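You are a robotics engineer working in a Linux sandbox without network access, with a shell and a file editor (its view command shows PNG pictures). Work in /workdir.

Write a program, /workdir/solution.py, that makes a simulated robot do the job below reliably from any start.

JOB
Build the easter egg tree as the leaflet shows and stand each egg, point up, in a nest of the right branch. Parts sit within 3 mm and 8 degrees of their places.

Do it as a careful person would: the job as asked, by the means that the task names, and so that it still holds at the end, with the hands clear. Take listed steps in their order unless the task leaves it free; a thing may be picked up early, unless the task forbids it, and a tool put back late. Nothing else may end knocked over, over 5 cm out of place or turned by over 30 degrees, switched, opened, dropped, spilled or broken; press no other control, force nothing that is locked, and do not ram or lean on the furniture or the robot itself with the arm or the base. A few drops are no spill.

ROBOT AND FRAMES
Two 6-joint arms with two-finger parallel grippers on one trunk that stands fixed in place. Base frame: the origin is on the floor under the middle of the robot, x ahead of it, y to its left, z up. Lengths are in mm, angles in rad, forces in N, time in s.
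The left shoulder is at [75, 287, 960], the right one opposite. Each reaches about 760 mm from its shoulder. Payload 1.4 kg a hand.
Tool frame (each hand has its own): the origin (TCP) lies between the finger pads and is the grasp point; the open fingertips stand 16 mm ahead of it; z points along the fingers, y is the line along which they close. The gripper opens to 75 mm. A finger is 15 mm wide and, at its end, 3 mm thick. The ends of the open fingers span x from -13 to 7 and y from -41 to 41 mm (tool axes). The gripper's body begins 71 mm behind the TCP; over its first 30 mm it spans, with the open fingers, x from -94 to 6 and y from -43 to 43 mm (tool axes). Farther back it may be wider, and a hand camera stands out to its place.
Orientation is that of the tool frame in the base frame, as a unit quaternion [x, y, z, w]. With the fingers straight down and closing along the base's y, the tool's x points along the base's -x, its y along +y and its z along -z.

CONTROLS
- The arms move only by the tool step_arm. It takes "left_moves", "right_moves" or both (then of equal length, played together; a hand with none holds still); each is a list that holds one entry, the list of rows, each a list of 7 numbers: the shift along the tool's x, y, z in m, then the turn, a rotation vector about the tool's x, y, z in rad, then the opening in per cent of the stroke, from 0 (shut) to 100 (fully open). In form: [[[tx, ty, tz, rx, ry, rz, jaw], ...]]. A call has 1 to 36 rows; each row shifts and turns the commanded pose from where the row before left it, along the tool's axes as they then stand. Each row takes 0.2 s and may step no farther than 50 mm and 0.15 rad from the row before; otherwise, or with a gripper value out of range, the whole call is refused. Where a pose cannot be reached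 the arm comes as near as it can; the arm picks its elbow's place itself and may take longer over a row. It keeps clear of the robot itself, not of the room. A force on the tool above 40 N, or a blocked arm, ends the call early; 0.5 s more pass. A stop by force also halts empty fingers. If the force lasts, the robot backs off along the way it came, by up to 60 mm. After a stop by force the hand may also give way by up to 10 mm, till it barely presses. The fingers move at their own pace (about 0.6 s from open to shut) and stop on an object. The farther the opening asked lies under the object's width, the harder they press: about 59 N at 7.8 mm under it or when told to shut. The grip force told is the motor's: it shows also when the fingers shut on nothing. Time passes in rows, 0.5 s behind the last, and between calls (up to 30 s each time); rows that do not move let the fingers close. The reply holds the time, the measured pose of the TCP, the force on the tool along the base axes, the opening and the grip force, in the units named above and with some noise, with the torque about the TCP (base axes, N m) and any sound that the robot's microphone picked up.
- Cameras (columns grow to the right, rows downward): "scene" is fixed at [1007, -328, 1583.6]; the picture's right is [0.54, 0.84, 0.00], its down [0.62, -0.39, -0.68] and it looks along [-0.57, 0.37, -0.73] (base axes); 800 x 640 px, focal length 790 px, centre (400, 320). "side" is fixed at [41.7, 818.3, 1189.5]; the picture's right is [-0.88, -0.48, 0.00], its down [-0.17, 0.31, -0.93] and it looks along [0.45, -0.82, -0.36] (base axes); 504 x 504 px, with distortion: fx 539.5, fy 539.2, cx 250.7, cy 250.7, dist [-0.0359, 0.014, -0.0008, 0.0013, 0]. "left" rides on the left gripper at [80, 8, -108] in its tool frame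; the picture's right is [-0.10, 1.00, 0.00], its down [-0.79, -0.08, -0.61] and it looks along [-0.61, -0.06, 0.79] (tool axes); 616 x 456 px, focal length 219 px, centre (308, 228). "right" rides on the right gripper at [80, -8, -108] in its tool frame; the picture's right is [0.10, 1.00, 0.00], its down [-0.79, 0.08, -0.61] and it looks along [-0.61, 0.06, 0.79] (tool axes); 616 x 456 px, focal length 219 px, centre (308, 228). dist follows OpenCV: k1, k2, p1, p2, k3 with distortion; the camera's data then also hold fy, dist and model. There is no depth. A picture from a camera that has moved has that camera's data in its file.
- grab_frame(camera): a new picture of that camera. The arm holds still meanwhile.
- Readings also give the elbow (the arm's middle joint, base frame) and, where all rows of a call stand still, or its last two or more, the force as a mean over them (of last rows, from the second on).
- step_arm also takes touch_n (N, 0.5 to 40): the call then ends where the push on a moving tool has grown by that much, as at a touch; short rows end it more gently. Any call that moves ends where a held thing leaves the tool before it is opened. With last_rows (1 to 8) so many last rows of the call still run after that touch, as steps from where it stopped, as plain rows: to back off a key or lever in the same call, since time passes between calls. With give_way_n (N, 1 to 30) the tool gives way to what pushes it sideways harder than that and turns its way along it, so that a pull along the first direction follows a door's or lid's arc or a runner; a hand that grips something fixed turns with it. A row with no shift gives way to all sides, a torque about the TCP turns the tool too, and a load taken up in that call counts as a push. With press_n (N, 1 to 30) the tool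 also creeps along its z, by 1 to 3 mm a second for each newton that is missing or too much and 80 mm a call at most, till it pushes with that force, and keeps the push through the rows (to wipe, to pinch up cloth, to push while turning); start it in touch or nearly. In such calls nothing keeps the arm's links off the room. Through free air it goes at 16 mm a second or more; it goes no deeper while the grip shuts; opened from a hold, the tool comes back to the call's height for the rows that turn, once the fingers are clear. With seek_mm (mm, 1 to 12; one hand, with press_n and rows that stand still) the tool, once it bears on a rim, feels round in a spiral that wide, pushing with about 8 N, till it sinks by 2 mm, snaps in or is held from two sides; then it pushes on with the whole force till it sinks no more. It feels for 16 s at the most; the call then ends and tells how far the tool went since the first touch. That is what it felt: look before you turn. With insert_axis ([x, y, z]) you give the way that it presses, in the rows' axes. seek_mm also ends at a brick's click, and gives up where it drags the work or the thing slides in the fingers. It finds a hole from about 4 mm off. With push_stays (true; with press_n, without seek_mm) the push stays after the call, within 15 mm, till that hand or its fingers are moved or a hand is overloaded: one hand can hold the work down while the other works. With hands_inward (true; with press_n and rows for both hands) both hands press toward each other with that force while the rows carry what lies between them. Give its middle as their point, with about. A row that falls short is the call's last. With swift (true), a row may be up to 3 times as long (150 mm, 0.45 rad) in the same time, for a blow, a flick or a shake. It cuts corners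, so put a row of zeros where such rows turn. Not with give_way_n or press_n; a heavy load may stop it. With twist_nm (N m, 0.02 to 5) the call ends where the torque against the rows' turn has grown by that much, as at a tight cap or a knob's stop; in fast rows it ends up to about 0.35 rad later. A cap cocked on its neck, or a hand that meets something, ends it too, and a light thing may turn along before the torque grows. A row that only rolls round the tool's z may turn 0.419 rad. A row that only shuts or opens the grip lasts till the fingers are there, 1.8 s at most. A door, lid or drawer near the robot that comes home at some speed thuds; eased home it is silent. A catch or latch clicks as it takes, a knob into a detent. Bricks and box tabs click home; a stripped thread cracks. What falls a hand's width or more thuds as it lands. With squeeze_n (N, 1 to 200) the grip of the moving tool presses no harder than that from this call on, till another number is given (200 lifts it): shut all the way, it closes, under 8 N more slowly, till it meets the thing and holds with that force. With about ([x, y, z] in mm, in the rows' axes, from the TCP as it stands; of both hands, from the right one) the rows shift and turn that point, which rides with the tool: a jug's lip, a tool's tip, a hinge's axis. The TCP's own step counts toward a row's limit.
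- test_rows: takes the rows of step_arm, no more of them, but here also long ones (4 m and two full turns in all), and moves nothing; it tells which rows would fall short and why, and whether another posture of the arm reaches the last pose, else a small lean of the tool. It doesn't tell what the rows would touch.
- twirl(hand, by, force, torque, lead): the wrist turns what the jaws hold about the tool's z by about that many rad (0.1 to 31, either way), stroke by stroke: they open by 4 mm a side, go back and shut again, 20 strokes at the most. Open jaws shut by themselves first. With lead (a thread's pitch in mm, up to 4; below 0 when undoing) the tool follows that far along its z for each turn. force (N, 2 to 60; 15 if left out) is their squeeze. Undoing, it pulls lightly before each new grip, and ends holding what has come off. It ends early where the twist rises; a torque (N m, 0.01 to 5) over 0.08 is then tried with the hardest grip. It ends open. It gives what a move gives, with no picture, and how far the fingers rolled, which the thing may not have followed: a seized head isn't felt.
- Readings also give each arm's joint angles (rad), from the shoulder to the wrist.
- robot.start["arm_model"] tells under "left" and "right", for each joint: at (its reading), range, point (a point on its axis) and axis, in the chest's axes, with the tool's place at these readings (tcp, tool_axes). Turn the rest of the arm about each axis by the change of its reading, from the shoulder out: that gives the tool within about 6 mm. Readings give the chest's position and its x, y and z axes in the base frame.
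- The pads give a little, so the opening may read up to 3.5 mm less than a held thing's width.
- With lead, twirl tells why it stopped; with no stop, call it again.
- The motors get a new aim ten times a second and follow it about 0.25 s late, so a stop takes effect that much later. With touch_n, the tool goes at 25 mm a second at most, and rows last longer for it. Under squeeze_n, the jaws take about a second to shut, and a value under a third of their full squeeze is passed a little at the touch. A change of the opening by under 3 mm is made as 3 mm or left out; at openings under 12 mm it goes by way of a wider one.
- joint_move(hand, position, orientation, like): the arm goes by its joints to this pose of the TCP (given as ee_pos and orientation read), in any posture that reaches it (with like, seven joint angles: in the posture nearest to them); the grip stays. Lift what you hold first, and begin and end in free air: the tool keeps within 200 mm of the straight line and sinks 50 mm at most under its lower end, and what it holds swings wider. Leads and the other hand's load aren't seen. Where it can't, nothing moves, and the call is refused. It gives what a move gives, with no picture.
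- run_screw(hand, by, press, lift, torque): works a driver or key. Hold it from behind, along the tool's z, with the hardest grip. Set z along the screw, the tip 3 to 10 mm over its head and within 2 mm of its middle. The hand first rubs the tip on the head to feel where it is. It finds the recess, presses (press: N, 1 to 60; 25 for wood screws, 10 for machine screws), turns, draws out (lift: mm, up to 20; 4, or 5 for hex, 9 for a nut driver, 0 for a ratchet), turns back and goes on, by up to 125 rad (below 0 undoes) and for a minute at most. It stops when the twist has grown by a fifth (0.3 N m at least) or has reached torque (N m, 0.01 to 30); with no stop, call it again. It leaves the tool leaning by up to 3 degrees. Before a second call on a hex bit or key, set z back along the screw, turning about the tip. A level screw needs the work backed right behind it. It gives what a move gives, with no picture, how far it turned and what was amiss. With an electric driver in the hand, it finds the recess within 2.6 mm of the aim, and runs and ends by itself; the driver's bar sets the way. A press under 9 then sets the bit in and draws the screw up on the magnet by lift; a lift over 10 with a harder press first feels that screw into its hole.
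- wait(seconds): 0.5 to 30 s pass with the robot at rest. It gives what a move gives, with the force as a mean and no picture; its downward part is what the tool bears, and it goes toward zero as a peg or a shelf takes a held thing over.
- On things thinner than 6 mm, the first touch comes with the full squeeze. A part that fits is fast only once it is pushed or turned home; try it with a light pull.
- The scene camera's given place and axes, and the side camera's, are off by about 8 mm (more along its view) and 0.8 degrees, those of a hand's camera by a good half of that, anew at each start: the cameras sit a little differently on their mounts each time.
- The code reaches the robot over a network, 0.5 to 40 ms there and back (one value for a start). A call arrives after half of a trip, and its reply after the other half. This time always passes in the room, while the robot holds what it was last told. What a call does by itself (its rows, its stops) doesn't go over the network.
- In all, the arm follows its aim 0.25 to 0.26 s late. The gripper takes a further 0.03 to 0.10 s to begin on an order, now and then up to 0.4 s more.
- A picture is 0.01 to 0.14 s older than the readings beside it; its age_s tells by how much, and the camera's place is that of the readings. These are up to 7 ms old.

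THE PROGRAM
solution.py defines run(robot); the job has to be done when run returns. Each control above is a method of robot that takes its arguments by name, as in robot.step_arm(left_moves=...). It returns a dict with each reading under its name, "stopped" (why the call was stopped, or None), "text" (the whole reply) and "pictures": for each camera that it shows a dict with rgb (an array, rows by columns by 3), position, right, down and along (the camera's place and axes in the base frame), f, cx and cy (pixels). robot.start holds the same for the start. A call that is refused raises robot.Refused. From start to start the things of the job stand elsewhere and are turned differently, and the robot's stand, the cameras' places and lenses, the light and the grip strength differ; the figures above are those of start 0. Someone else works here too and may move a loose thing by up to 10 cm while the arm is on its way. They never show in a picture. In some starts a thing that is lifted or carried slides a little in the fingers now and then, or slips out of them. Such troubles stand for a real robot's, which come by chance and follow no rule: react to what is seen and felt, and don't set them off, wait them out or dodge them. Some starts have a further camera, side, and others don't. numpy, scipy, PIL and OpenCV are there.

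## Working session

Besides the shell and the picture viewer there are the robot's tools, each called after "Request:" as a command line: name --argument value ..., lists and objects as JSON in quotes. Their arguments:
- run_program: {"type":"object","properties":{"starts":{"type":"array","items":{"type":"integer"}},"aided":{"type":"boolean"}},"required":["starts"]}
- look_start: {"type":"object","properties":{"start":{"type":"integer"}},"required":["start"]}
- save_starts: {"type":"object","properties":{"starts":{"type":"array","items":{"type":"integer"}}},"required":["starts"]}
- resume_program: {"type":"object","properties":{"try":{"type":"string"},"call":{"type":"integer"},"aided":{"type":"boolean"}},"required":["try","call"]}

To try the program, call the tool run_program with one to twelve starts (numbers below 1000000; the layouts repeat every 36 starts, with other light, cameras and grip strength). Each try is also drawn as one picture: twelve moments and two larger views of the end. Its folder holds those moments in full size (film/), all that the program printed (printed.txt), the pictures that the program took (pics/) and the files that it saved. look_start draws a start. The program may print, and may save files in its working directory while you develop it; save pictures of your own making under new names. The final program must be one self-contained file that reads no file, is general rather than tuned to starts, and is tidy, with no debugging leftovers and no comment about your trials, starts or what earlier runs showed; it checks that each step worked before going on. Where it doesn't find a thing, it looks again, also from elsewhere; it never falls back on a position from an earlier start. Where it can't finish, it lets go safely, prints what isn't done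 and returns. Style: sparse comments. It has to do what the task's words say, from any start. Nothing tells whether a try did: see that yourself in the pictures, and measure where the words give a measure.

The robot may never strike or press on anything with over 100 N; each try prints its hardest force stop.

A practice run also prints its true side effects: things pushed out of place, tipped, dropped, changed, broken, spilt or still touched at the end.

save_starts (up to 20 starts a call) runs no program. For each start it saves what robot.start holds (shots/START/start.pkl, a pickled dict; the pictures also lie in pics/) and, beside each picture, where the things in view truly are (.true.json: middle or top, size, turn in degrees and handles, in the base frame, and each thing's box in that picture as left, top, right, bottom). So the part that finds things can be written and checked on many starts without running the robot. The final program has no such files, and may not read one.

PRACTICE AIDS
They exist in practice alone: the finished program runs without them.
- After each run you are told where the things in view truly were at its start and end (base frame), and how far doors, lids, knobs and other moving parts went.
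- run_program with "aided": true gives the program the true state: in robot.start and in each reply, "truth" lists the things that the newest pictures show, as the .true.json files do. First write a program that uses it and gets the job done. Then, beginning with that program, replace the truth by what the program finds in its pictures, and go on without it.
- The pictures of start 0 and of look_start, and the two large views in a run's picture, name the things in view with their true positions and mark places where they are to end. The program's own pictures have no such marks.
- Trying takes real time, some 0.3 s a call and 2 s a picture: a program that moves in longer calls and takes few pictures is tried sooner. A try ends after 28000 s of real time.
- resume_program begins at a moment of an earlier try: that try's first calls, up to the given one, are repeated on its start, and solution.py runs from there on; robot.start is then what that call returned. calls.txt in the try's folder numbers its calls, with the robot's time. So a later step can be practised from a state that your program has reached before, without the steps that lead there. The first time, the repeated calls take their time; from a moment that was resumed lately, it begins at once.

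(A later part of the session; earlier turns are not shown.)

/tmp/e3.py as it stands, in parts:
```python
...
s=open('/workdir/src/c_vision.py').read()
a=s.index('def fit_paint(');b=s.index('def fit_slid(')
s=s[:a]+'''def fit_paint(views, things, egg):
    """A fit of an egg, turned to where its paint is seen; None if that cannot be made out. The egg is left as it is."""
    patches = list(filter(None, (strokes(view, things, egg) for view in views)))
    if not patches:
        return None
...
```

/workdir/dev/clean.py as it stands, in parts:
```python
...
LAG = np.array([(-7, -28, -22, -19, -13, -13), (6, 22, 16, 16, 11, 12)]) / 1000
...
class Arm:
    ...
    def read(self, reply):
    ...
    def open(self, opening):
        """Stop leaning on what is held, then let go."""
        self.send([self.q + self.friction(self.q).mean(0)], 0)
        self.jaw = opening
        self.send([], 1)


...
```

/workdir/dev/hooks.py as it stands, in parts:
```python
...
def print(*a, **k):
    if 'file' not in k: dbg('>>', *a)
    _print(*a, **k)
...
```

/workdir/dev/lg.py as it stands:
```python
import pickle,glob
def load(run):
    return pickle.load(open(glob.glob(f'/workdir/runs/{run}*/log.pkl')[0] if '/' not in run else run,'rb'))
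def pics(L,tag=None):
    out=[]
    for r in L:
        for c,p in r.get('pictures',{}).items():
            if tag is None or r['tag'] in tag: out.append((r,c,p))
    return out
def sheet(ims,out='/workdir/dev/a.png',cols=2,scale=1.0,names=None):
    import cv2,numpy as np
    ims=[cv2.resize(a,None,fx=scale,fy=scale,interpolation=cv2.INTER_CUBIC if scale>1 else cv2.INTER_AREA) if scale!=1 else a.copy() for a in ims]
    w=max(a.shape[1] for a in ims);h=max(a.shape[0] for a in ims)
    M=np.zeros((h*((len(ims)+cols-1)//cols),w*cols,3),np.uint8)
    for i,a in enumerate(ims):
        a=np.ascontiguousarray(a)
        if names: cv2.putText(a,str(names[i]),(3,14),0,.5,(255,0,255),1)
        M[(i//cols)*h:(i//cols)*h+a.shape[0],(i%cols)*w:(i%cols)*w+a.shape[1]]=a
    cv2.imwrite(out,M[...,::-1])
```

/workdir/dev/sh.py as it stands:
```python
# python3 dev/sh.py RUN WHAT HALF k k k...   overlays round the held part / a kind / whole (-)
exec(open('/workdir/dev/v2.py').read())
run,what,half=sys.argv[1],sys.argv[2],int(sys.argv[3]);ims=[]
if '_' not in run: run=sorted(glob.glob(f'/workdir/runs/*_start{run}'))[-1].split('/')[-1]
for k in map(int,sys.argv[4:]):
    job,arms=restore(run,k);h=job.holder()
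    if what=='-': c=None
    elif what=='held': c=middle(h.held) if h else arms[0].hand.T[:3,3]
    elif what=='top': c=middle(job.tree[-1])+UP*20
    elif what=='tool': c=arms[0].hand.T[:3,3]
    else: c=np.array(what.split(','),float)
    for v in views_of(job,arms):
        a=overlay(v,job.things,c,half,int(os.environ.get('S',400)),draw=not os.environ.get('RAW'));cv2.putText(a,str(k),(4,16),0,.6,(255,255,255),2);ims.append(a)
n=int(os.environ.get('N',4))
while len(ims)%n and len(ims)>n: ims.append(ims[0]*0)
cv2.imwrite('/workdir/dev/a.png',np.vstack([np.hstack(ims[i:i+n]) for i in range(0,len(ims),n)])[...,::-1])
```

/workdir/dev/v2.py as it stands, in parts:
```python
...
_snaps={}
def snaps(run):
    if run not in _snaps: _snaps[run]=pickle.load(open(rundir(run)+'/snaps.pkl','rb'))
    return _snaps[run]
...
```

```bash
cd /workdir; L=runs/019_start256/log.txt; sed -n '149,215p' $L | grep -v "search 0\|miss \|hit " | cut -c1-190; grep "dip\|spin" $L | sed -n '6,32p' | cut -c1-100
```

```text
[120 204s] plan 0.4s trunk piece [359.6 -83.6 753.4] lean 91.7 hd -167.1 cost 5.3 right to trunk piece [545.2  56.5 823.9] tilt -75 rough 0
[122 208s] look#41 r 2.8mm 0.1deg m0.73  0.3s
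[123 214s] travel 0.6s right err [-0.  -1.4 -1.7]
[124 214s] look#42 r 1.5mm 0.3deg m0.67  0.2s
[124 214s]   spin trunk piece by 0.9 hd -166.3
[125 217s]   line r err [-0.2 -1.7  1.1] F [-0.5 -1.  -1.2]
[126 217s] look#43 r 0.3mm 0.2deg m0.75  0.2s
[127 218s]   grip r (40,) 26.2 37.1
[128 218s] look#44 r 0.1mm 0.0deg m0.75 held [0.1 0.2 0.6] [-0.9  0.8 -0.2]  0.2s
[129 221s]   line r err [-0.7 -0.9 -2.7] F [ 0.  -0.2 -1.8]
[132 234s] look#45 r 2.1mm 0.5deg m0.69 held [0.  0.2 0. ] [ 0.7 -0.2  0. ] tp:114/75 0.5s
[133 239s] travel 1.5s right err [ 0.6 -1.9 -5.6]
[134 244s] watch 0.7s left True eye-target [-21.3 207.8  69.9]
[136 244s] look#46 r 1.6mm 0.4deg m0.61 l 2.9mm 0.5deg m0.72 held [-2.3  1.1  0.1] [0.7 1.6 0. ] tp:190/69 0.7s
[136 244s]   slid trunk piece share 0.72 by 0.0
[136 244s]   spin trunk piece by -1.8 hd -2.4
[137 247s]   line r err [ 2.5 -0.3  1.1] F [ 0.3  0.1 -0.9]
[139 247s] look#47 r 1.0mm 0.3deg m0.68 l 0.1mm 0.1deg m0.76 held [ 0.1  0.1 -0. ] [ 0.1 -0.  -1.2] tp:191/74 ha:178/54 0.8s
[139 247s]   slid trunk piece share 0.75 by 0.0
[146 258s] look#48 r 1.7mm 0.3deg m0.68 l 0.4mm 0.1deg m0.75 held [ 0.3 -0.   0.1] [ 0.2  0.  -0.7] tp:190/76 ha:181/59 0.7s
[153 269s] look#49 r 0.5mm 0.1deg m0.59 l 0.3mm 0.1deg m0.71 held [-0.2 -0.   0. ] [-0.  -0.  -0.2] tp:191/74 ha:179/59 0.9s
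[153 269s]   slid trunk piece share 0.72 by 0.0
[158 279s]   dip r moved [-0.  -0.6 -3.1] F [-0.8 -1.3  0.7]
[159 281s]   line r err [3.6 0.5 8.1] F [0.6 1.1 0.2]
[160 282s]   line r err [3.4 0.3 8. ] F [1.5 1.7 0.5]
[161 284s]   line r err [ 0.1 -3.3  3. ] F [-0.8 -0.1 -0.1]
[163 284s] look#50 r 1.8mm 0.2deg m0.71 l 1.1mm 0.1deg m0.78 held [-0.9  0.3 -0.3] [-0.  -0.2  0.6] tp:195/74 ha:177/57 0.8s
[163 284s]   slid trunk piece share 0.74 by 0.0
[166 287s] look#51 r 1.3mm 0.2deg m0.60 l 0.2mm 0.0deg m0.76 held [ 0.2 -0.1  0.1] [-0.   0.1 -0.5] tp:191/70 1.0s
[48 105s]   dip l moved [-1.2 -0.1 -4.5] F [-5.3  1.4 -0.2]
[110 197s]   dip l moved [ -1.8   0.9 -10.4] F [-3.7  0.5 -0.8]
[124 214s]   spin trunk piece by 0.9 hd -166.3
[136 244s]   spin trunk piece by -1.8 hd -2.4
[158 279s]   dip r moved [-0.  -0.6 -3.1] F [-0.8 -1.3  0.7]
[175 300s]   dip r moved [-0.2 -1.6 -6.4] F [-0.4 -0.3  0.3]
[192 324s]   dip r moved [-0.5 -1.2 -7. ] F [-1.7 -3.   0. ]
[204 341s]   dip r moved [ 0.6  0.3 -0.4] F [0.5 1.2 0.1]
[226 371s]   dip r moved [-0.2 -0.9 -5.2] F [0.1 1.1 1.6]
[241 391s]   dip r moved [ 0.2 -0.1 -2. ] F [-0.6 -1.6  0.4]
[262 414s]   dip r moved [ 0.5 -0.  -2.2] F [-1.9 -1.5 -0.2]
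[274 428s]   dip r moved [ 0.3 -0.7 -3.3] F [ 0.2 -0.6  0.5]
[287 442s]   dip r moved [ 0.1 -1.2 -4.2] F [ 0.4 -0.3  0.4]
[304 466s]   dip r moved [-0.3 -0.1 -3. ] F [-2.8 -5.2  1.3]
[315 478s]   spin trunk piece by -0.9 hd -1.9
[340 507s]   dip r moved [-1.  -0.5 -5.5] F [-0.2 -0.4  0.4]
[367 544s]   dip r moved [-1.2  0.1 -5. ] F [-1.5 -2.5  0.2]
[385 570s]   dip r moved [-0.3 -0.1 -2.4] F [-1.5 -2.4 -0.1]
[398 588s]   dip r moved [ 0.4  0.2 -3.3] F [0.1 0.3 0.3]
[419 618s]   dip r moved [-0.3  0.  -3.1] F [0.2 2.4 0.3]
[430 632s]   dip r moved [-0.4 -0.3 -2.4] F [-2.5 -3.   0.4]
[444 648s]   dip r moved [-0.9  0.6 -3.4] F [-0.3 -1.7 -0.2]
[482 701s]   dip r moved [-0.7 -0.6 -6.4] F [ 0.3 -0.1  0.2]
[496 718s]   dip r moved [-0.6 -0.6 -5.1] F [-0.7 -1.7  0.3]
[509 739s]   spin trunk piece by -0.9 hd -1.9
[511 762s]   spin trunk piece by -0.9 hd -2.8
[522 779s]   spin trunk piece by -4.5 hd 82.9
```

```bash
cd /workdir; L=runs/019_start268/log.txt; grep "dip\|spin\|PUT\|plan\|grip" $L | sed -n '1,52p' | cut -c1-130; sed -n '1005,1028p' $L | cut -c1-170
```

```text
[4 6s]   spin trunk piece by 13.5 hd 13.5
[4 6s]   spin trunk piece by 0.0 hd 19.2
[4 6s]   spin trunk piece by -1.8 hd 167.0
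[11 48s] plan 0.9s trunk piece [312.8  19.  752. ] lean 0.1 hd 19.2 cost 1.3 left to peg [443.8 112.5 777.9] tilt 0 rough 0
[15 55s]   spin trunk piece by -1.8 hd 17.1
[20 62s]   grip l (40,) 26.4 32.7
[26 72s]   spin trunk piece by 9.0 hd 10.2
[29 75s]   spin trunk piece by -10.5 hd -9.8
[32 78s]   spin trunk piece by 10.5 hd 9.8
[46 97s]   dip l moved [-1.5  0.5 -4.5] F [-5.   1.7 -0.2]
[72 135s]   dip l moved [-0.2  0.2 -2.1] F [ 4.1 -1.5  0.5]
[92 161s]   dip l moved [-0.4  0.3 -1. ] F [-4.6  1.5 -0.1]
[105 176s]   dip l moved [-1.9 -0.  -5.6] F [-1.4  0.7 -0.4]
[121 196s]   dip l moved [-2.  -0.3 -5. ] F [-0.5  0.3  1.6]
[135 213s]   dip l moved [-0.6 -0.5 -1.1] F [-2.2  0.7  0.5]
[156 240s]   dip l moved [-0.7  0.2 -1.4] F [-1.6  0.9  1.2]
[170 257s]   dip l moved [-0.5  0.5 -4.3] F [-3.2  1.3  0.8]
[183 275s]   dip l moved [-0.7  0.2 -3. ] F [-0.3  0.   0.9]
[194 284s] PUT trunk piece on peg [-0.4  0.8  0.3] lean 0.2 hd -0.0 holds True | tree leans []
[194 284s] plan 0.4s long branch [520.8 339.3 752.1] lean 0.3 hd 90.6 cost 0.5 left to trunk piece [443.  113.4 811.7] tilt -10 ro
[201 297s]   grip l (40,) 24.4 36.2
[217 329s]   dip l moved [ -2.5   1.3 -11.3] F [-1.3  1.3 -1. ]
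[227 336s] PUT long branch on trunk piece [-0.6 -0.5  0.7] lean 0.4 hd 179.9 holds True | tree leans [0.1]
[227 336s] plan 55.2s trunk piece [269.   56.7 754.4] lean 92.4 hd 160.8 cost 66.2 left to board [523.9 422.  766.5] tilt 60 rough
[230 375s]   spin trunk piece by -0.9 hd 159.4
[240 389s]   grip l (40,) 26.4 36.6
[246 400s]   spin trunk piece by -0.9 hd -104.7
[252 406s] PUT trunk piece on board [0.3 0.1 0.3] lean 1.3 hd 0.1 holds True | tree leans [0.1 0.1]
[252 406s] plan 0.5s trunk piece [523.6 422.9 766.2] lean 93.7 hd -103.7 cost 2.3 left to trunk piece [443.  113.7 823.7] tilt -75
[255 415s]   spin trunk piece by -0.9 hd -104.6
[265 428s]   grip l (40,) 26.1 36.1
[271 441s]   spin trunk piece by 0.9 hd -88.3
[293 468s]   dip l moved [-1.   0.1 -4.6] F [-0.4  0.  -2.4]
[309 486s]   dip l moved [-0.3 -0.1 -3.9] F [-1.  -0.4 -1.3]
[321 502s]   dip l moved [-0.1  0.2 -4.5] F [-2.  -0.3 -1.5]
[332 516s]   dip l moved [-0.3  0.4 -5.2] F [-1.6 -0.2  1. ]
[356 545s]   dip l moved [-0.7  0.7 -4.7] F [-0.2 -0.4 -0.3]
[393 590s]   dip l moved [-0.4  0.3 -5.5] F [-0.5 -0.8 -1.2]
[412 614s]   dip l moved [-0.6 -0.6 -4.9] F [-1.8  0.3 -0.5]
[428 632s]   dip l moved [-0.9 -0.1 -3.8] F [-1.1 -0.9 -2.3]
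[441 647s]   dip l moved [-0.4  0.5 -5. ] F [-2.2 -1.2 -0.1]
[479 690s]   dip l moved [-0.2  0.3 -6.5] F [-0.5  0.5 -0.6]
[490 701s]   spin trunk piece by 0.9 hd -88.2
[503 717s]   dip l moved [-0.5  1.6 -5. ] F [ 0.1  0.1 -0.3]
[522 744s]   dip l moved [-2.3 -0.7 -8.5] F [-0.4  0.4 -0.8]
[538 757s] PUT trunk piece on trunk piece [ 0.2 -0.2  0.1] lean 0.1 hd -93.3 holds True | tree leans [0.2 0.4]
[538 757s] plan 0.3s middle branch [439.9 338.5 752.1] lean 0.2 hd 90.4 cost 0.5 left to trunk piece [442.9 113.9 857.9] tilt -10 
[547 778s]   grip l (40,) 24.4 32.7
[630 904s]   dip l moved [-0.4 -0.9 -0.2] F [ 4.5 -2.2  4.1]
[723 1027s]   dip l moved [-0.8  0.7 -7.7] F [-1.8  1.3 -1.7]
[734 1036s] PUT middle branch on trunk piece [-0.3 -0.6 -0.3] lean 0.1 hd -0.0 holds True | tree leans [0.1 0.2 0.1]
[734 1036s] plan 0.6s trunk piece [345.6 -73.9 752. ] lean 0.1 hd 1.6 cost 1.3 left to trunk piece [442.7 113.4 869.9] tilt -10 ro
[672 965s]   miss 2.60 h 2.2 [-2.59, 0.24]
[673 967s]   hit l err [-3.1  0.5 -3.7]
[673 967s]   miss 2.82 h -0.3 [-2.82, 0.14]
[674 969s]   hit l err [-3.9  2.2 -2.1]
[674 969s]   miss 3.77 h 1.3 [-3.67, 2.14]
[675 970s]   line l err [-2.4  2.5 -3.7] F [-0.8  0.6 -2.4]
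[677 970s] look#163 l 0.8mm 0.1deg m0.81 r 0.3mm 0.1deg m0.77 held [ 0. -0. -0.] [-0.1  0.  -0. ] mb:359/89 0.6s
[678 973s]   hit l err [-1.6  0.7 -3.3]
[678 973s]   miss 1.49 h 0.2 [-1.46, 0.58]
[679 975s]   hit l err [-2.9  1.8 -3.5]
[679 975s]   miss 2.57 h 0.0 [-2.49, 1.61]
[680 977s]   hit l err [-4.8  1.7 -2.9]
[680 977s]   miss 4.58 h 0.6 [-4.5, 1.64]
[681 979s]   hit l err [-5.   1.4 -3.3]
[681 979s]   miss 4.85 h 0.2 [-4.8, 1.17]
[682 981s]   hit l err [-3.3  1.3 -3.2]
[682 981s]   miss 3.13 h 0.3 [-3.08, 1.18]
[684 981s] look#164 l 0.3mm 0.1deg m0.81 r 0.1mm 0.0deg m0.76 held [ 0.  -0.  -0.2] [ 0.2 -0.1 -0. ] mb:372/87 0.8s
[684 981s]   miss 3.02 h -0.2 [-2.96, 1.46]
[685 984s] REPLY step_arm stopped in row 6 (left hand): the force on the tool passed its limit at 40 N (the readings are from after the stop); the commanded pose is now t
[688 987s]   line l err [-1.  -0.1 -5.7] F [-2.6  1.2 -1. ]
[688 987s] >> the left arm stopped: stopped in row 6 (left hand): the force on the tool passed its limit at 40 N (the readings are from after the stop); the commanded pos
[689 987s] look#165 l 0.4mm 0.1deg m0.81 held [ 0.1 -0.1 -0. ] [-0.2 -0.1 -0. ] mb:241/93 0.4s
[690 989s] travel 0.0s left err [-2.2 -0.3 -0.8]
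```

```bash
cd /workdir; export OMP_NUM_THREADS=1; S=400 N=4 python3 dev/sh.py 256 held 42 49 54; cp dev/a.png /tmp/a1.png; RAW=1 S=400 N=4 python3 dev/sh.py 256 held 42 49 54; python3 -c "
import cv2,numpy as np
cv2.imwrite('/workdir/dev/a.png',np.vstack([cv2.imread('/tmp/a1.png'),cv2.imread('/workdir/dev/a.png')]))"; L=runs/019_start268/log.txt; sed -n '815,1005p' $L | grep "hit\|line\|dip\|look" | cut -c1-110 | awk 'NR<=14 || NR%6==0'
```

```text
[548 778s] look#140 l 0.1mm 0.0deg m0.81 held [-0.2 -0.1 -0.1] [ 0.5 -0.  -0.1]  0.3s
[549 780s]   line l err [ 0.8  0.8 -1.2] F [-2.3 -0.8 -1.2]
[554 801s] look#141 l 0.8mm 0.3deg m0.66 r 5.7mm 0.1deg m0.61 held [-0.   0.  -0.1] [-0.4  0.1 -0.1] mb:327/85
[555 804s]   line l err [-0.7  1.3  2.9] F [-2.5 -0.1 -1.7]
[557 804s] look#142 l 0.8mm 0.1deg m0.81 r 0.2mm 0.1deg m0.75 held [ 0.  -0.  -0.1] [-0.1  0.  -0. ] mb:342/90
[558 806s]   hit l err [0.9 0.1 2.1]
[560 806s] look#143 l 0.8mm 0.3deg m0.80 r 0.2mm 0.0deg m0.76 held [ 0. -0.  0.] [-0.1 -0.   0. ] mb:346/90 0.
[561 809s]   hit l err [ 1.   1.1 -1.6]
[562 811s]   hit l err [-0.5  0.4 -0.3]
[564 811s] look#144 l 0.7mm 0.2deg m0.80 r 0.3mm 0.1deg m0.77 held [-0.   0.   0.2] [-0. -0. -0.] mb:355/89 0.
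[565 814s]   hit l err [ 0.4 -0.5 -1. ]
[567 814s] look#145 l 0.6mm 0.1deg m0.81 r 0.1mm 0.0deg m0.78 held [ 0.  -0.  -0.1] [ 0.  0. -0.] mb:351/88 0.
[568 817s]   hit l err [-3.6  0.7 -1.4]
[570 817s] look#146 l 0.3mm 0.1deg m0.81 r 0.2mm 0.0deg m0.76 held [-0.5  0.1 -1. ] [ 0.2 -0.4 -0.4] mb:356/75
[575 824s]   hit l err [-1.4  0.2 -1.3]
[583 834s]   hit l err [-2.4  1.1  2.4]
[590 844s]   hit l err [-3.6  0.6 -0.9]
[597 855s]   hit l err [-3.   2.1 -3.2]
[604 866s]   hit l err [-1.7  2.2 -3.6]
[611 876s]   hit l err [-2.3  1.8 -3.3]
[618 886s]   hit l err [-2.   1.  -3.7]
[625 897s]   hit l err [ 0.4 -0.5  0. ]
[632 907s]   line l err [-1.9  0.6  6.7] F [ 2.6 -0.9  3.8]
[639 917s]   hit l err [-1.5  0.5 -2.8]
[646 928s]   hit l err [-3.9  2.1 -1.9]
[653 938s]   hit l err [-4.2  1.9 -3.9]
[660 948s]   hit l err [-5.4  0.3 -3.5]
[667 959s]   hit l err [-0.6  2.4 -2.9]
```

View /workdir/dev/a.png

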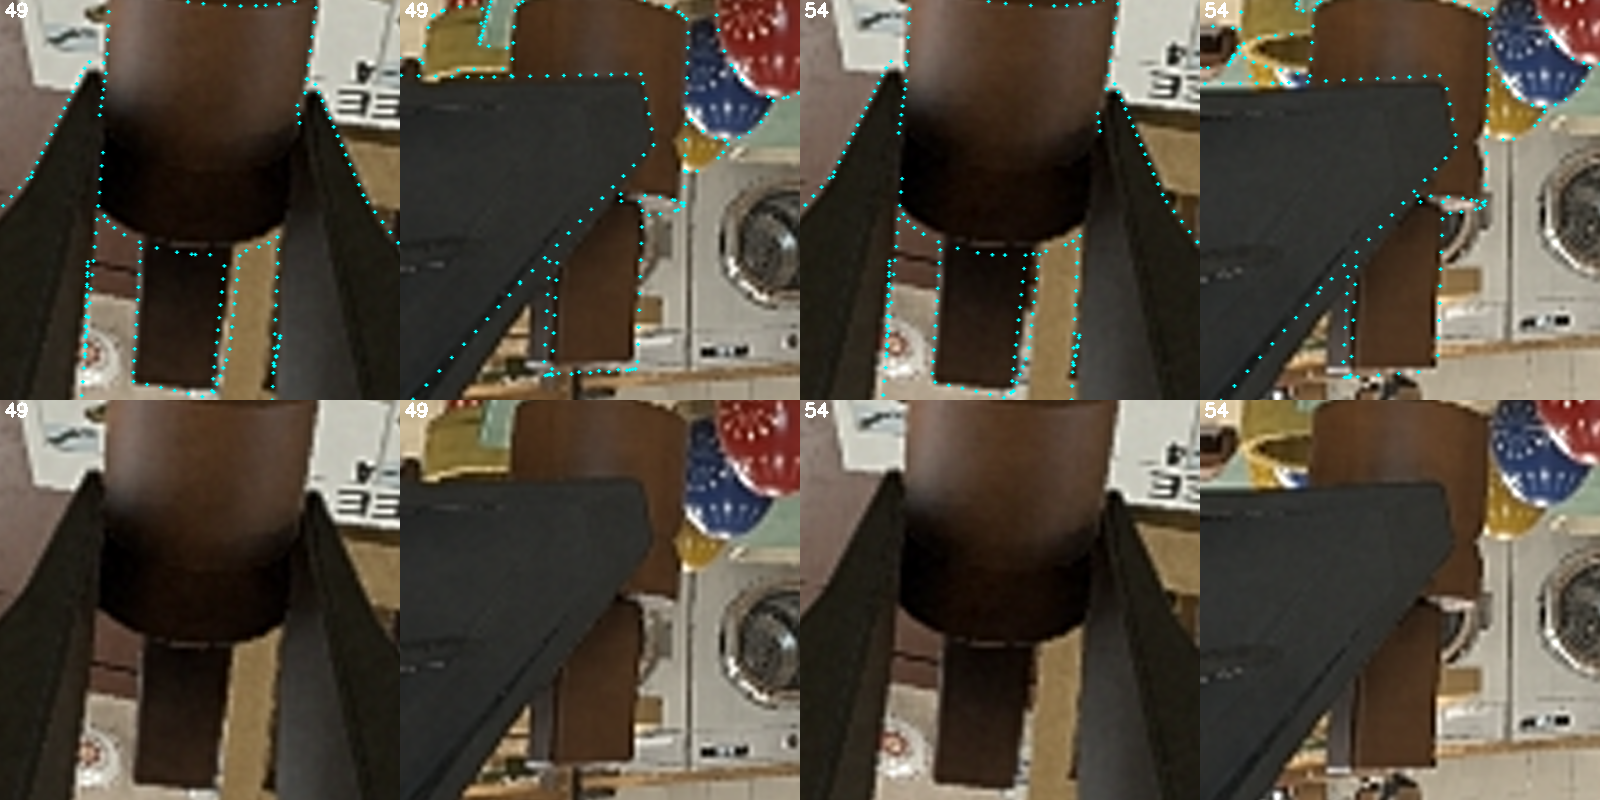

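```bash
cd /workdir; export OMP_NUM_THREADS=1; S=500 N=4 python3 dev/sh.py 256 545,56.5,850 40 49 54; cp dev/a.png /tmp/a1.png; RAW=1 S=500 N=4 python3 dev/sh.py 256 545,56.5,850 40 49 54; python3 -c "
import cv2,numpy as np
cv2.imwrite('/workdir/dev/a.png',np.vstack([cv2.imread('/tmp/a1.png'),cv2.imread('/workdir/dev/a.png')]))"; sed -n '175,232p' runs/019_start256/log.txt | grep "miss\|dip\|line" | cut -c1-100 | head -40
```

```text
[142 254s]   miss 2.12 h 2.2 [-2.13, -0.09]
[143 256s]   miss 3.07 h 1.5 [3.05, -1.64]
[144 258s]   miss 2.01 h 6.8 [2.03, 1.33]
[146 258s]   miss 4.03 h 7.1 [4.03, 0.26]
[147 261s]   miss 1.54 h 3.5 [-1.55, -0.94]
[148 263s]   miss 1.68 h 3.5 [-1.67, 0.94]
[149 265s]   miss 1.39 h 2.4 [1.4, 0.58]
[150 267s]   miss 1.55 h 3.0 [-0.98, 1.56]
[151 269s]   miss 1.25 h 3.2 [1.09, 1.24]
[153 269s]   miss 1.14 h 3.0 [1.15, 0.81]
[154 272s]   miss 1.68 h 4.3 [-1.7, -1.4]
[155 274s]   miss 2.32 h 3.5 [-0.37, -2.31]
[156 276s]   miss 1.81 h 1.2 [-0.56, -1.8]
[157 278s]   miss 1.59 h 3.7 [1.6, 0.78]
[158 279s]   dip r moved [-0.  -0.6 -3.1] F [-0.8 -1.3  0.7]
[158 279s]   miss 1.91 h 0.5 [1.92, 0.65]
[159 281s]   line r err [3.6 0.5 8.1] F [0.6 1.1 0.2]
[159 281s]   miss 3.82 h 1.2 [3.83, 0.65]
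[160 282s]   line r err [3.4 0.3 8. ] F [1.5 1.7 0.5]
[160 282s]   miss 3.65 h 1.1 [3.66, 0.44]
[161 284s]   line r err [ 0.1 -3.3  3. ] F [-0.8 -0.1 -0.1]
[164 287s]   miss 0.68 h 3.1 [0.27, -0.68]
[166 287s]   miss 2.19 h 2.4 [1.13, -2.2]
[167 290s]   miss 0.21 h 5.6 [-0.11, -0.21]
[169 290s]   miss 1.07 h 5.8 [0.86, -1.09]
[170 294s]   miss 1.54 h 1.9 [1.43, 1.52]
[171 296s]   miss 1.79 h 3.6 [1.8, 1.02]
[172 297s]   miss 0.28 h 5.8 [-0.28, -0.09]
[174 297s]   miss 0.66 h 5.8 [-0.65, 0.32]
[175 300s]   dip r moved [-0.2 -1.6 -6.4] F [-0.4 -0.3  0.3]
```

View /workdir/dev/a.png

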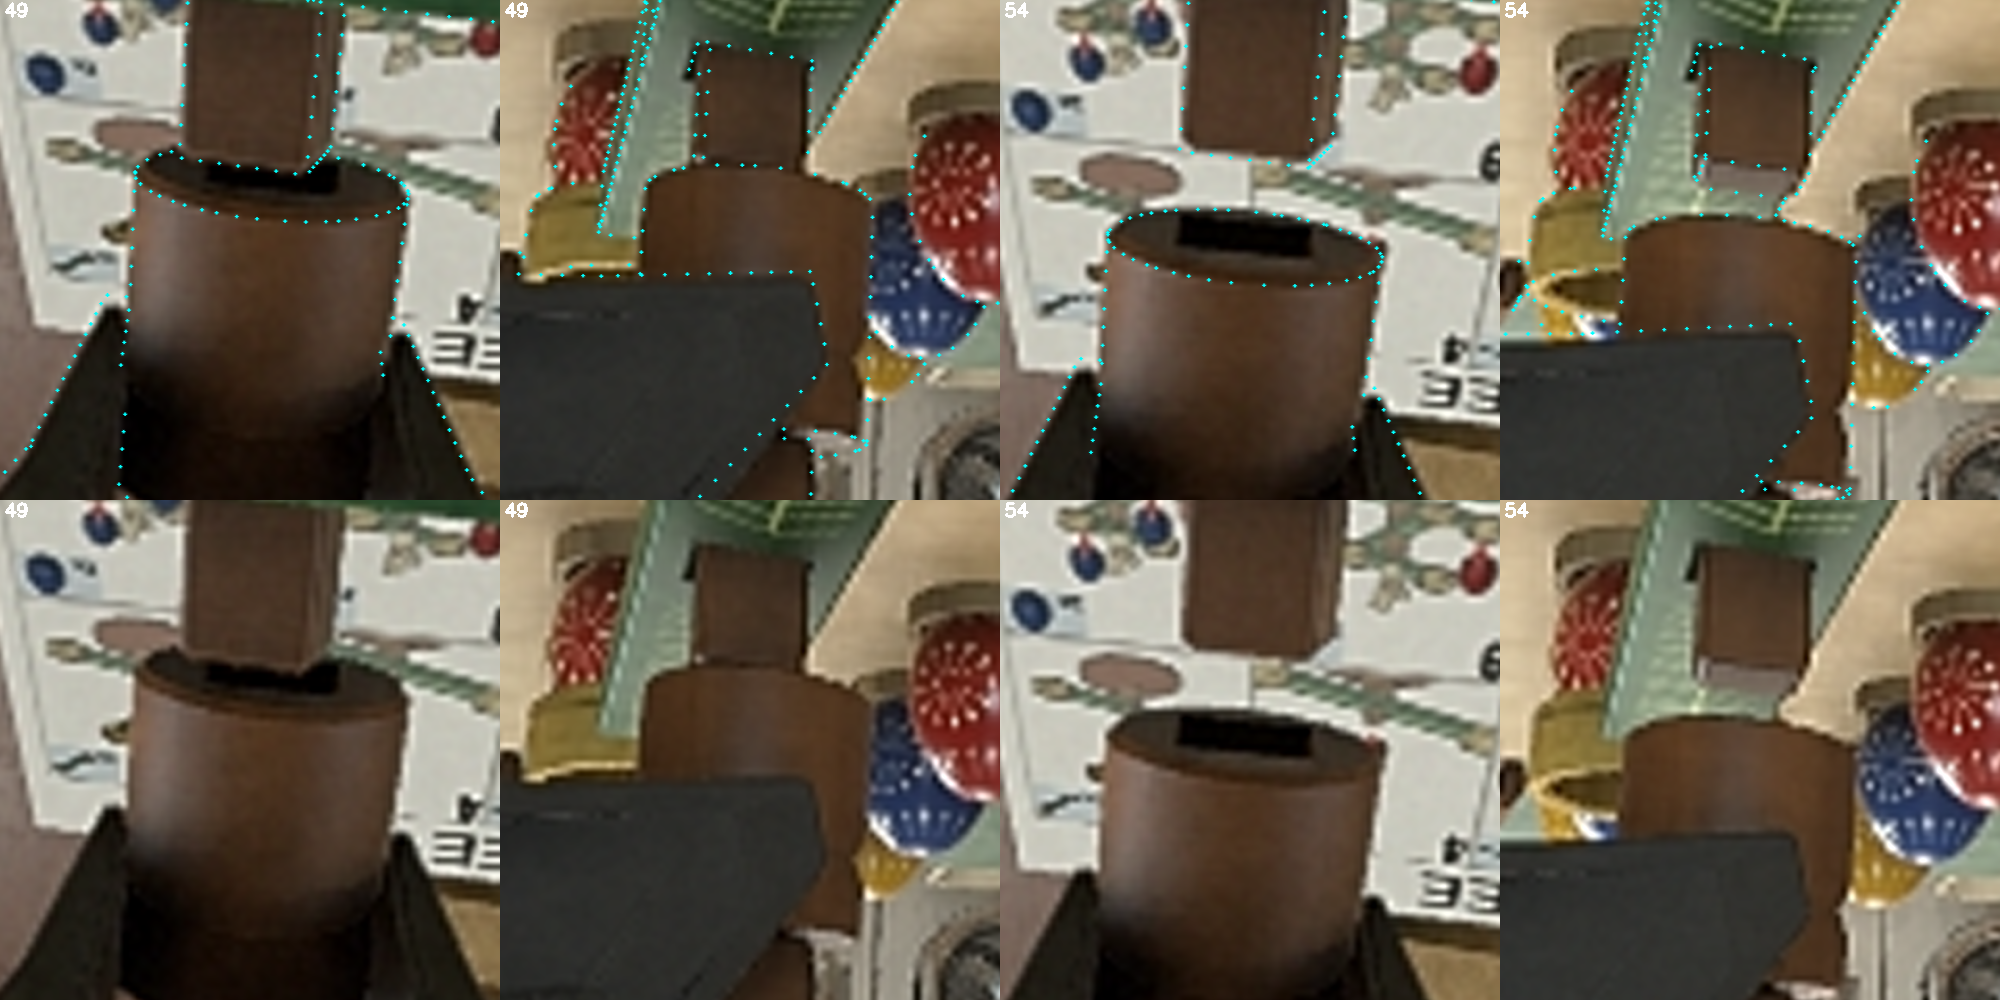

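```bash
cd /workdir; export OMP_NUM_THREADS=1; cat > /tmp/l.py <<'EOF'
exec(open('/workdir/dev/v2.py').read())
run=sys.argv[1]
for k in map(int,sys.argv[3:]):
    a=snaps(run)[k]['after']['arms'][int(sys.argv[2])]
    print(k,'q',a['q'],'lag-',a['lag'][0]/LAG[0],'lag+',a['lag'][1]/LAG[1],'side',a['side'])
EOF
python3 /tmp/l.py 019_start268 0 141 143 144 145 146 147 148 150 152 154 156 158 160 162 164 166 168; python3 /tmp/l.py 019_start256 1 46 47 48 49 50 52 54 56 58;  sed -n '826,880p' runs/019_start268/log.txt | grep "hit\|miss" | cut -c1-60 | paste - - | head -24
```

```text
141 q [-0.44  0.61  1.23  1.15 -0.06 -0.46] lag- [1.63 1.13 1.24 0.83 1.31 1.58] lag+ [0.5  1.07 0.29 1.34 1.06 1.25] side [-1. -1.  1.  1. -1.  1.]
143 q [-0.43  0.61  1.28  1.08 -0.05 -0.43] lag- [1.63 1.13 1.24 0.73 1.31 1.65] lag+ [0.45 1.2  0.22 1.34 1.07 1.25] side [ 1.  1.  1. -1.  1. -1.]
144 q [-0.44  0.61  1.28  1.08 -0.05 -0.43] lag- [1.63 1.13 1.24 0.38 1.31 1.68] lag+ [0.17 1.31 0.15 1.34 1.01 1.25] side [ 1.  1.  1. -1.  1. -1.]
145 q [-0.44  0.63  1.27  1.09 -0.06 -0.42] lag- [1.63 1.13 1.24 0.44 1.31 1.75] lag+ [0.32 1.19 0.3  1.34 1.13 1.25] side [ 1.  1.  1. -1.  1. -1.]
146 q [-0.44  0.61  1.29  1.09 -0.06 -0.43] lag- [1.63 1.13 1.24 0.35 1.31 1.62] lag+ [0.47 1.35 0.15 1.34 1.2  1.25] side [ 1.  1.  1. -1.  1. -1.]
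147 q [-0.44  0.62  1.27  1.09 -0.05 -0.43] lag- [1.63 1.13 1.24 0.15 1.31 1.69] lag+ [0.43 1.41 0.15 1.34 1.22 1.25] side [ 1.  1.  1. -1.  1. -1.]
148 q [-0.44  0.63  1.26  1.11 -0.05 -0.43] lag- [1.63 1.13 1.24 0.22 1.31 1.61] lag+ [0.47 1.25 0.15 1.34 1.25 1.25] side [ 1.  1.  1. -1.  1. -1.]
150 q [-0.44  0.62  1.26  1.12 -0.06 -0.43] lag- [1.63 1.13 1.24 0.15 1.31 1.8 ] lag+ [0.17 1.54 0.15 1.34 1.12 1.25] side [-0.6   0.63 -1.    1.    0.5  -0.77]
152 q [-0.44  0.64  1.25  1.12 -0.05 -0.43] lag- [1.63 1.13 1.24 0.15 1.31 1.67] lag+ [0.4  1.45 0.15 1.34 1.21 1.25] side [ 1.  1.  1. -1.  1. -1.]
154 q [-0.43  0.65  1.22  1.15 -0.07 -0.51] lag- [1.63 1.13 1.24 0.15 1.31 1.65] lag+ [0.28 1.39 0.15 1.34 1.18 1.25] side [ 1.  1.  1. -1.  1. -1.]
156 q [-0.44  0.66  1.2   1.16 -0.07 -0.5 ] lag- [1.63 1.13 1.24 0.23 1.31 1.7 ] lag+ [0.23 1.21 0.24 1.34 1.16 1.25] side [ 1.  1.  1. -1.  1. -1.]
158 q [-0.44  0.65  1.22  1.14 -0.03 -0.34] lag- [1.63 1.13 1.24 0.15 1.31 1.74] lag+ [0.38 1.38 0.15 1.34 1.22 1.25] side [ 1.  1.  1. -1.  1. -1.]
160 q [-0.44  0.65  1.23  1.15 -0.04 -0.34] lag- [1.63 1.13 1.24 0.15 1.31 1.57] lag+ [0.84 1.78 0.15 1.34 1.12 1.25] side [ 0.3   1.   -1.    1.    0.8  -0.88]
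162 q [-0.43  0.67  1.19  1.17 -0.04 -0.41] lag- [1.63 1.13 1.24 0.22 1.31 1.37] lag+ [1.   1.31 0.15 1.34 1.33 1.25] side [ 1.  1.  1. -1.  1. -1.]
164 q [-0.44  0.67  1.2   1.17 -0.05 -0.42] lag- [1.63 1.13 1.24 0.26 1.31 1.26] lag+ [1.1  1.69 0.15 1.34 1.06 1.25] side [ 1.  1.  1. -1.  1. -1.]
166 q [-0.44  0.67  1.11  1.26 -0.05 -0.42] lag- [1.63 1.15 1.24 0.4  1.31 1.26] lag+ [1.1  1.69 0.15 1.34 1.06 1.25] side [ 1.   -1.    1.   -1.    0.02 -1.  ]
168 q [-0.45  0.69  1.16  1.2  -0.04 -0.42] lag- [1.63 1.15 1.24 0.69 1.31 1.26] lag+ [1.54 1.22 0.28 1.34 1.15 1.25] side [ 1.  1.  1. -1.  1. -1.]
46 q [ 0.94  0.86  1.41 -0.14  1.16  0.61] lag- [0.74 1.08 0.67 0.73 1.31 1.11] lag+ [1.34 0.8  0.71 0.98 1.8  1.58] side [ 1.  1.  1. -1.  1.  1.]
47 q [ 0.94  0.88  1.47 -0.32  1.16  0.5 ] lag- [0.74 1.08 0.67 0.73 1.31 1.11] lag+ [1.34 0.8  0.71 0.98 1.8  1.58] side [ 0.95  1.    1.   -1.    0.75 -1.  ]
48 q [ 0.93  0.89  1.46 -0.33  1.15  0.51] lag- [0.82 1.08 0.4  0.73 1.15 1.11] lag+ [1.34 0.81 0.71 0.67 1.8  1.53] side [-1.  1. -1.  1. -1.  1.]
49 q [ 0.94  0.9   1.47 -0.33  1.16  0.51] lag- [1.24 1.08 0.2  0.73 1.38 1.11] lag+ [1.34 0.65 0.71 0.51 1.8  1.36] side [-1.  1. -1.  1. -1.  1.]
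50 q [ 0.94  0.86  1.5  -0.34  1.16  0.5 ] lag- [1.01 1.08 0.59 0.73 1.29 1.11] lag+ [1.34 0.85 0.71 0.95 1.8  1.62] side [ 1.   -1.    0.81  1.   -1.   -0.11]
52 q [ 0.94  0.89  1.47 -0.33  1.16  0.51] lag- [0.97 1.08 0.6  0.73 1.32 1.11] lag+ [1.34 0.9  0.71 1.   1.8  1.8 ] side [-1.  1. -1.  1. -1.  1.]
54 q [ 0.94  0.88  1.47 -0.32  1.17  0.51] lag- [0.83 1.08 0.39 0.73 1.11 1.11] lag+ [1.34 0.77 0.71 1.27 1.8  1.8 ] side [ 0.63 -1.    0.52  1.   -1.    0.33]
56 q [ 0.93  0.85  1.57 -0.49  1.08  0.4 ] lag- [1.2  1.08 0.53 0.73 1.33 1.11] lag+ [1.34 0.88 0.71 0.8  1.8  1.29] side [-1.  1. -1.  1. -1.  1.]
58 q [ 0.95  0.95  1.35 -0.14  1.23  0.63] lag- [0.95 1.08 0.55 0.73 1.28 1.11] lag+ [1.34 0.83 0.71 0.98 1.8  1.75] side [-1.  1. -1.  1. -1.  1.]
[560 806s]   miss 1.60 h 5.7 [1.63, 0.97]	[561 809s]   hit l err [ 1.   1.1 -1.6]
[561 809s]   miss 1.24 h 1.9 [1.27, 0.95]	[562 811s]   hit l err [-0.5  0.4 -0.3]
[562 811s]   miss 0.43 h 3.2 [-0.42, 0.36]	[564 811s]   miss 1.42 h 3.4 [-0.07, 1.42]
[565 814s]   hit l err [ 0.4 -0.5 -1. ]	[565 814s]   miss 0.52 h 2.5 [0.5, -0.52]
[567 814s]   miss 1.46 h 2.2 [0.17, -1.47]	[568 817s]   hit l err [-3.6  0.7 -1.4]
[568 817s]   miss 3.52 h 2.1 [-3.5, 0.72]	[570 817s]   miss 3.78 h 0.9 [-3.77, 0.34]
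[571 820s]   hit l err [ 0.3  0.3 -1.1]	[571 820s]   miss 0.59 h 2.5 [0.6, 0.19]
[573 820s]   miss 1.18 h 1.8 [1.19, 0.1]	[574 822s]   hit l err [-1.6  0.5 -3.7]
[574 822s]   miss 1.18 h -0.2 [-1.17, 0.31]	[575 824s]   hit l err [-1.4  0.2 -1.3]
[575 824s]   miss 1.33 h 2.1 [-1.33, 0.17]	[576 826s]   hit l err [-1.9  0.7 -0.5]
[576 826s]   miss 1.86 h 3.0 [-1.84, 0.6]	[577 828s]   hit l err [-0.9  1.1 -3.6]
[577 828s]   miss 0.93 h -0.1 [-0.55, 0.95]	[579 828s]   miss 1.22 h -0.3 [-0.49, 1.24]
[580 831s]   hit l err [ 0.1  1.  -2.7]	[580 831s]   miss 0.85 h 0.8 [0.45, 0.84]
[582 831s]   miss 0.98 h 0.7 [0.62, 0.96]	[583 834s]   hit l err [-2.4  1.1  2.4]
[583 834s]   miss 2.82 h 5.9 [-2.77, 1.31]	[584 836s]   hit l err [-3.1  1.1 -2.9]
[584 836s]   miss 2.86 h 0.6 [-2.83, 0.86]	[585 838s]   hit l err [-2.8  2.3 -3.1]
[585 838s]   miss 2.60 h 0.4 [-2.53, 2.19]	[589 842s]   hit l err [-2.9  0.8 -3.8]
[589 842s]   miss 2.54 h -0.3 [-2.51, 0.71]	[590 844s]   hit l err [-3.6  0.6 -0.9]
[590 844s]   miss 3.68 h 2.6 [-3.66, 0.6]	[591 846s]   hit l err [-3.   0.5 -3.6]
[591 846s]   miss 2.75 h -0.1 [-2.74, 0.3]	[592 848s]   hit l err [-3.1  1.2 -3.7]
[592 848s]   miss 2.65 h -0.3 [-2.62, 0.92]	[593 850s]   hit l err [-2.9 -0.6 -3.9]
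[593 850s]   miss 2.48 h -0.4 [-2.52, -0.84]	[595 850s]   miss 2.39 h -0.3 [-2.38, 0.21]
[596 853s]   hit l err [-1.9  1.5 -4.9]	
```

```bash
cd /workdir; export OMP_NUM_THREADS=1; cat > /tmp/l.py <<'EOF'
exec(open('/workdir/dev/v2.py').read())
import re
for d in sorted(glob.glob('/workdir/runs/01[89]_*')):
    run=d.split('/')[-1];S=snaps(run);out=[]
    for i in (0,1):
        L=np.array([s['after']['arms'][i]['lag']/LAG for s in S if 'after' in s])
        lo,hi=(L<0.16).mean(0),(L>1.79).mean(0)
        out.append('LR'[i]+':'+' '.join('%s%d%s=%.0f'%('lo' if M is lo else 'hi',j,'-+'[k],100*M[k,j]) for M in (lo,hi) for k in (0,1) for j in range(6) if M[k,j]>0.06))
    t=open(d+'/log.txt').read()
    E=np.array([[float(x) for x in m.split()] for m in re.findall(r'hit . err \[([^\]]*)\]',t)])
    print(run[-3:],'hits',len(E),'dips',t.count(' dip '),'mean',E.mean(0),'rms',np.sqrt((E**2).mean(0)),*out)
    _snaps.clear()
EOF
python3 /tmp/l.py
```

```text
219 hits 107 dips 7 mean [ 0.66 -0.39  1.23] rms [1.71 1.39 3.27] L:lo2-=12 lo3+=8 hi3-=7 hi2+=23 hi4+=18 hi5+=11 R:hi0+=7
221 hits 191 dips 7 mean [ 0.34 -0.54  1.58] rms [1.14 1.13 2.62] L:hi0-=28 hi4+=8 R:hi2-=8 hi0+=9 hi1+=7 hi4+=17
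226 hits 186 dips 17 mean [-0.84 -0.69 -0.25] rms [1.5  1.16 1.82] L:lo2+=9 hi0+=73 hi3+=15 hi4+=17 hi5+=27 R:hi0+=15
229 hits 103 dips 12 mean [ 0.02 -0.12  0.35] rms [0.78 0.92 1.42] L: R:hi4-=41 hi0+=8 hi1+=7
230 hits 97 dips 7 mean [-0.06 -0.11  0.09] rms [1.33 0.94 3.23] L:lo2+=19 hi4+=19 R:hi0+=31 hi4+=32
234 hits 109 dips 7 mean [ 0.54 -0.04  0.23] rms [1.16 1.13 1.9 ] L:lo3+=8 hi0-=11 R:
236 hits 81 dips 7 mean [ 0.27 -0.28  0.5 ] rms [1.09 0.87 2.6 ] L:lo2-=14 R:
238 hits 97 dips 10 mean [ 0.09 -0.15  0.31] rms [1.21 1.   1.73] L:lo0-=11 hi4+=48 hi5+=41 R:
240 hits 82 dips 8 mean [ 0.43 -0.15  0.24] rms [0.99 0.88 1.42] L:hi4+=59 R:hi0+=20
242 hits 69 dips 8 mean [ 0.21 -0.07  0.22] rms [1.06 0.78 1.96] L:hi4+=61 R:hi0+=13
245 hits 72 dips 10 mean [0.07 0.05 0.15] rms [0.79 1.   1.45] L:hi4+=67 R:
248 hits 91 dips 8 mean [ 0.45 -0.24  0.27] rms [1.32 0.94 2.53] L:hi0-=22 hi4+=15 R:hi0+=21
252 hits 111 dips 8 mean [ 0.09 -0.05  0.08] rms [1.09 1.07 1.68] L:lo3+=31 hi4+=24 R:
253 hits 64 dips 7 mean [ 0.02 -0.04  0.29] rms [0.85 0.8  1.54] L:hi4+=32 R:hi0+=8
254 hits 86 dips 8 mean [0.02 0.   0.02] rms [1.05 0.95 1.42] L:hi4+=43 R:hi4+=21
256 hits 271 dips 27 mean [0.03 0.   0.31] rms [1.2  1.22 2.12] L: R:lo0+=18 hi0-=8 hi4+=37
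258 hits 90 dips 7 mean [-0.1  -0.08  0.08] rms [1.32 0.97 1.94] L:hi4+=34 R:hi4+=15
259 hits 112 dips 24 mean [0.78 0.01 1.09] rms [1.46 0.47 2.02] L:lo2-=44 lo3+=24 hi0+=13 hi2+=6 hi4+=40 R:
260 hits 95 dips 7 mean [ 0.21 -0.19  0.3 ] rms [1.22 0.99 1.66] L:hi4+=42 R:hi4+=10 hi5+=12
261 hits 100 dips 11 mean [ 0.41 -0.11  0.74] rms [1.09 1.16 2.85] L:lo2-=9 lo1+=8 lo3+=9 hi0-=9 hi4+=18 R:hi0+=21 hi4+=35
263 hits 75 dips 7 mean [ 0.32 -0.15  1.38] rms [1.56 1.02 4.94] L:hi0+=65 hi4+=20 hi5+=32 R:hi0-=7 hi0+=12
264 hits 87 dips 8 mean [ 0.05 -0.07  0.15] rms [1.   0.98 1.69] L:hi4+=50 R:hi0+=6
267 hits 105 dips 7 mean [0.04 0.08 0.06] rms [1.35 1.17 1.59] L: R:hi4+=14
268 hits 311 dips 27 mean [-0.56  0.3  -0.69] rms [1.78 1.13 2.29] L:lo2+=11 hi0+=17 R:hi4+=56
```

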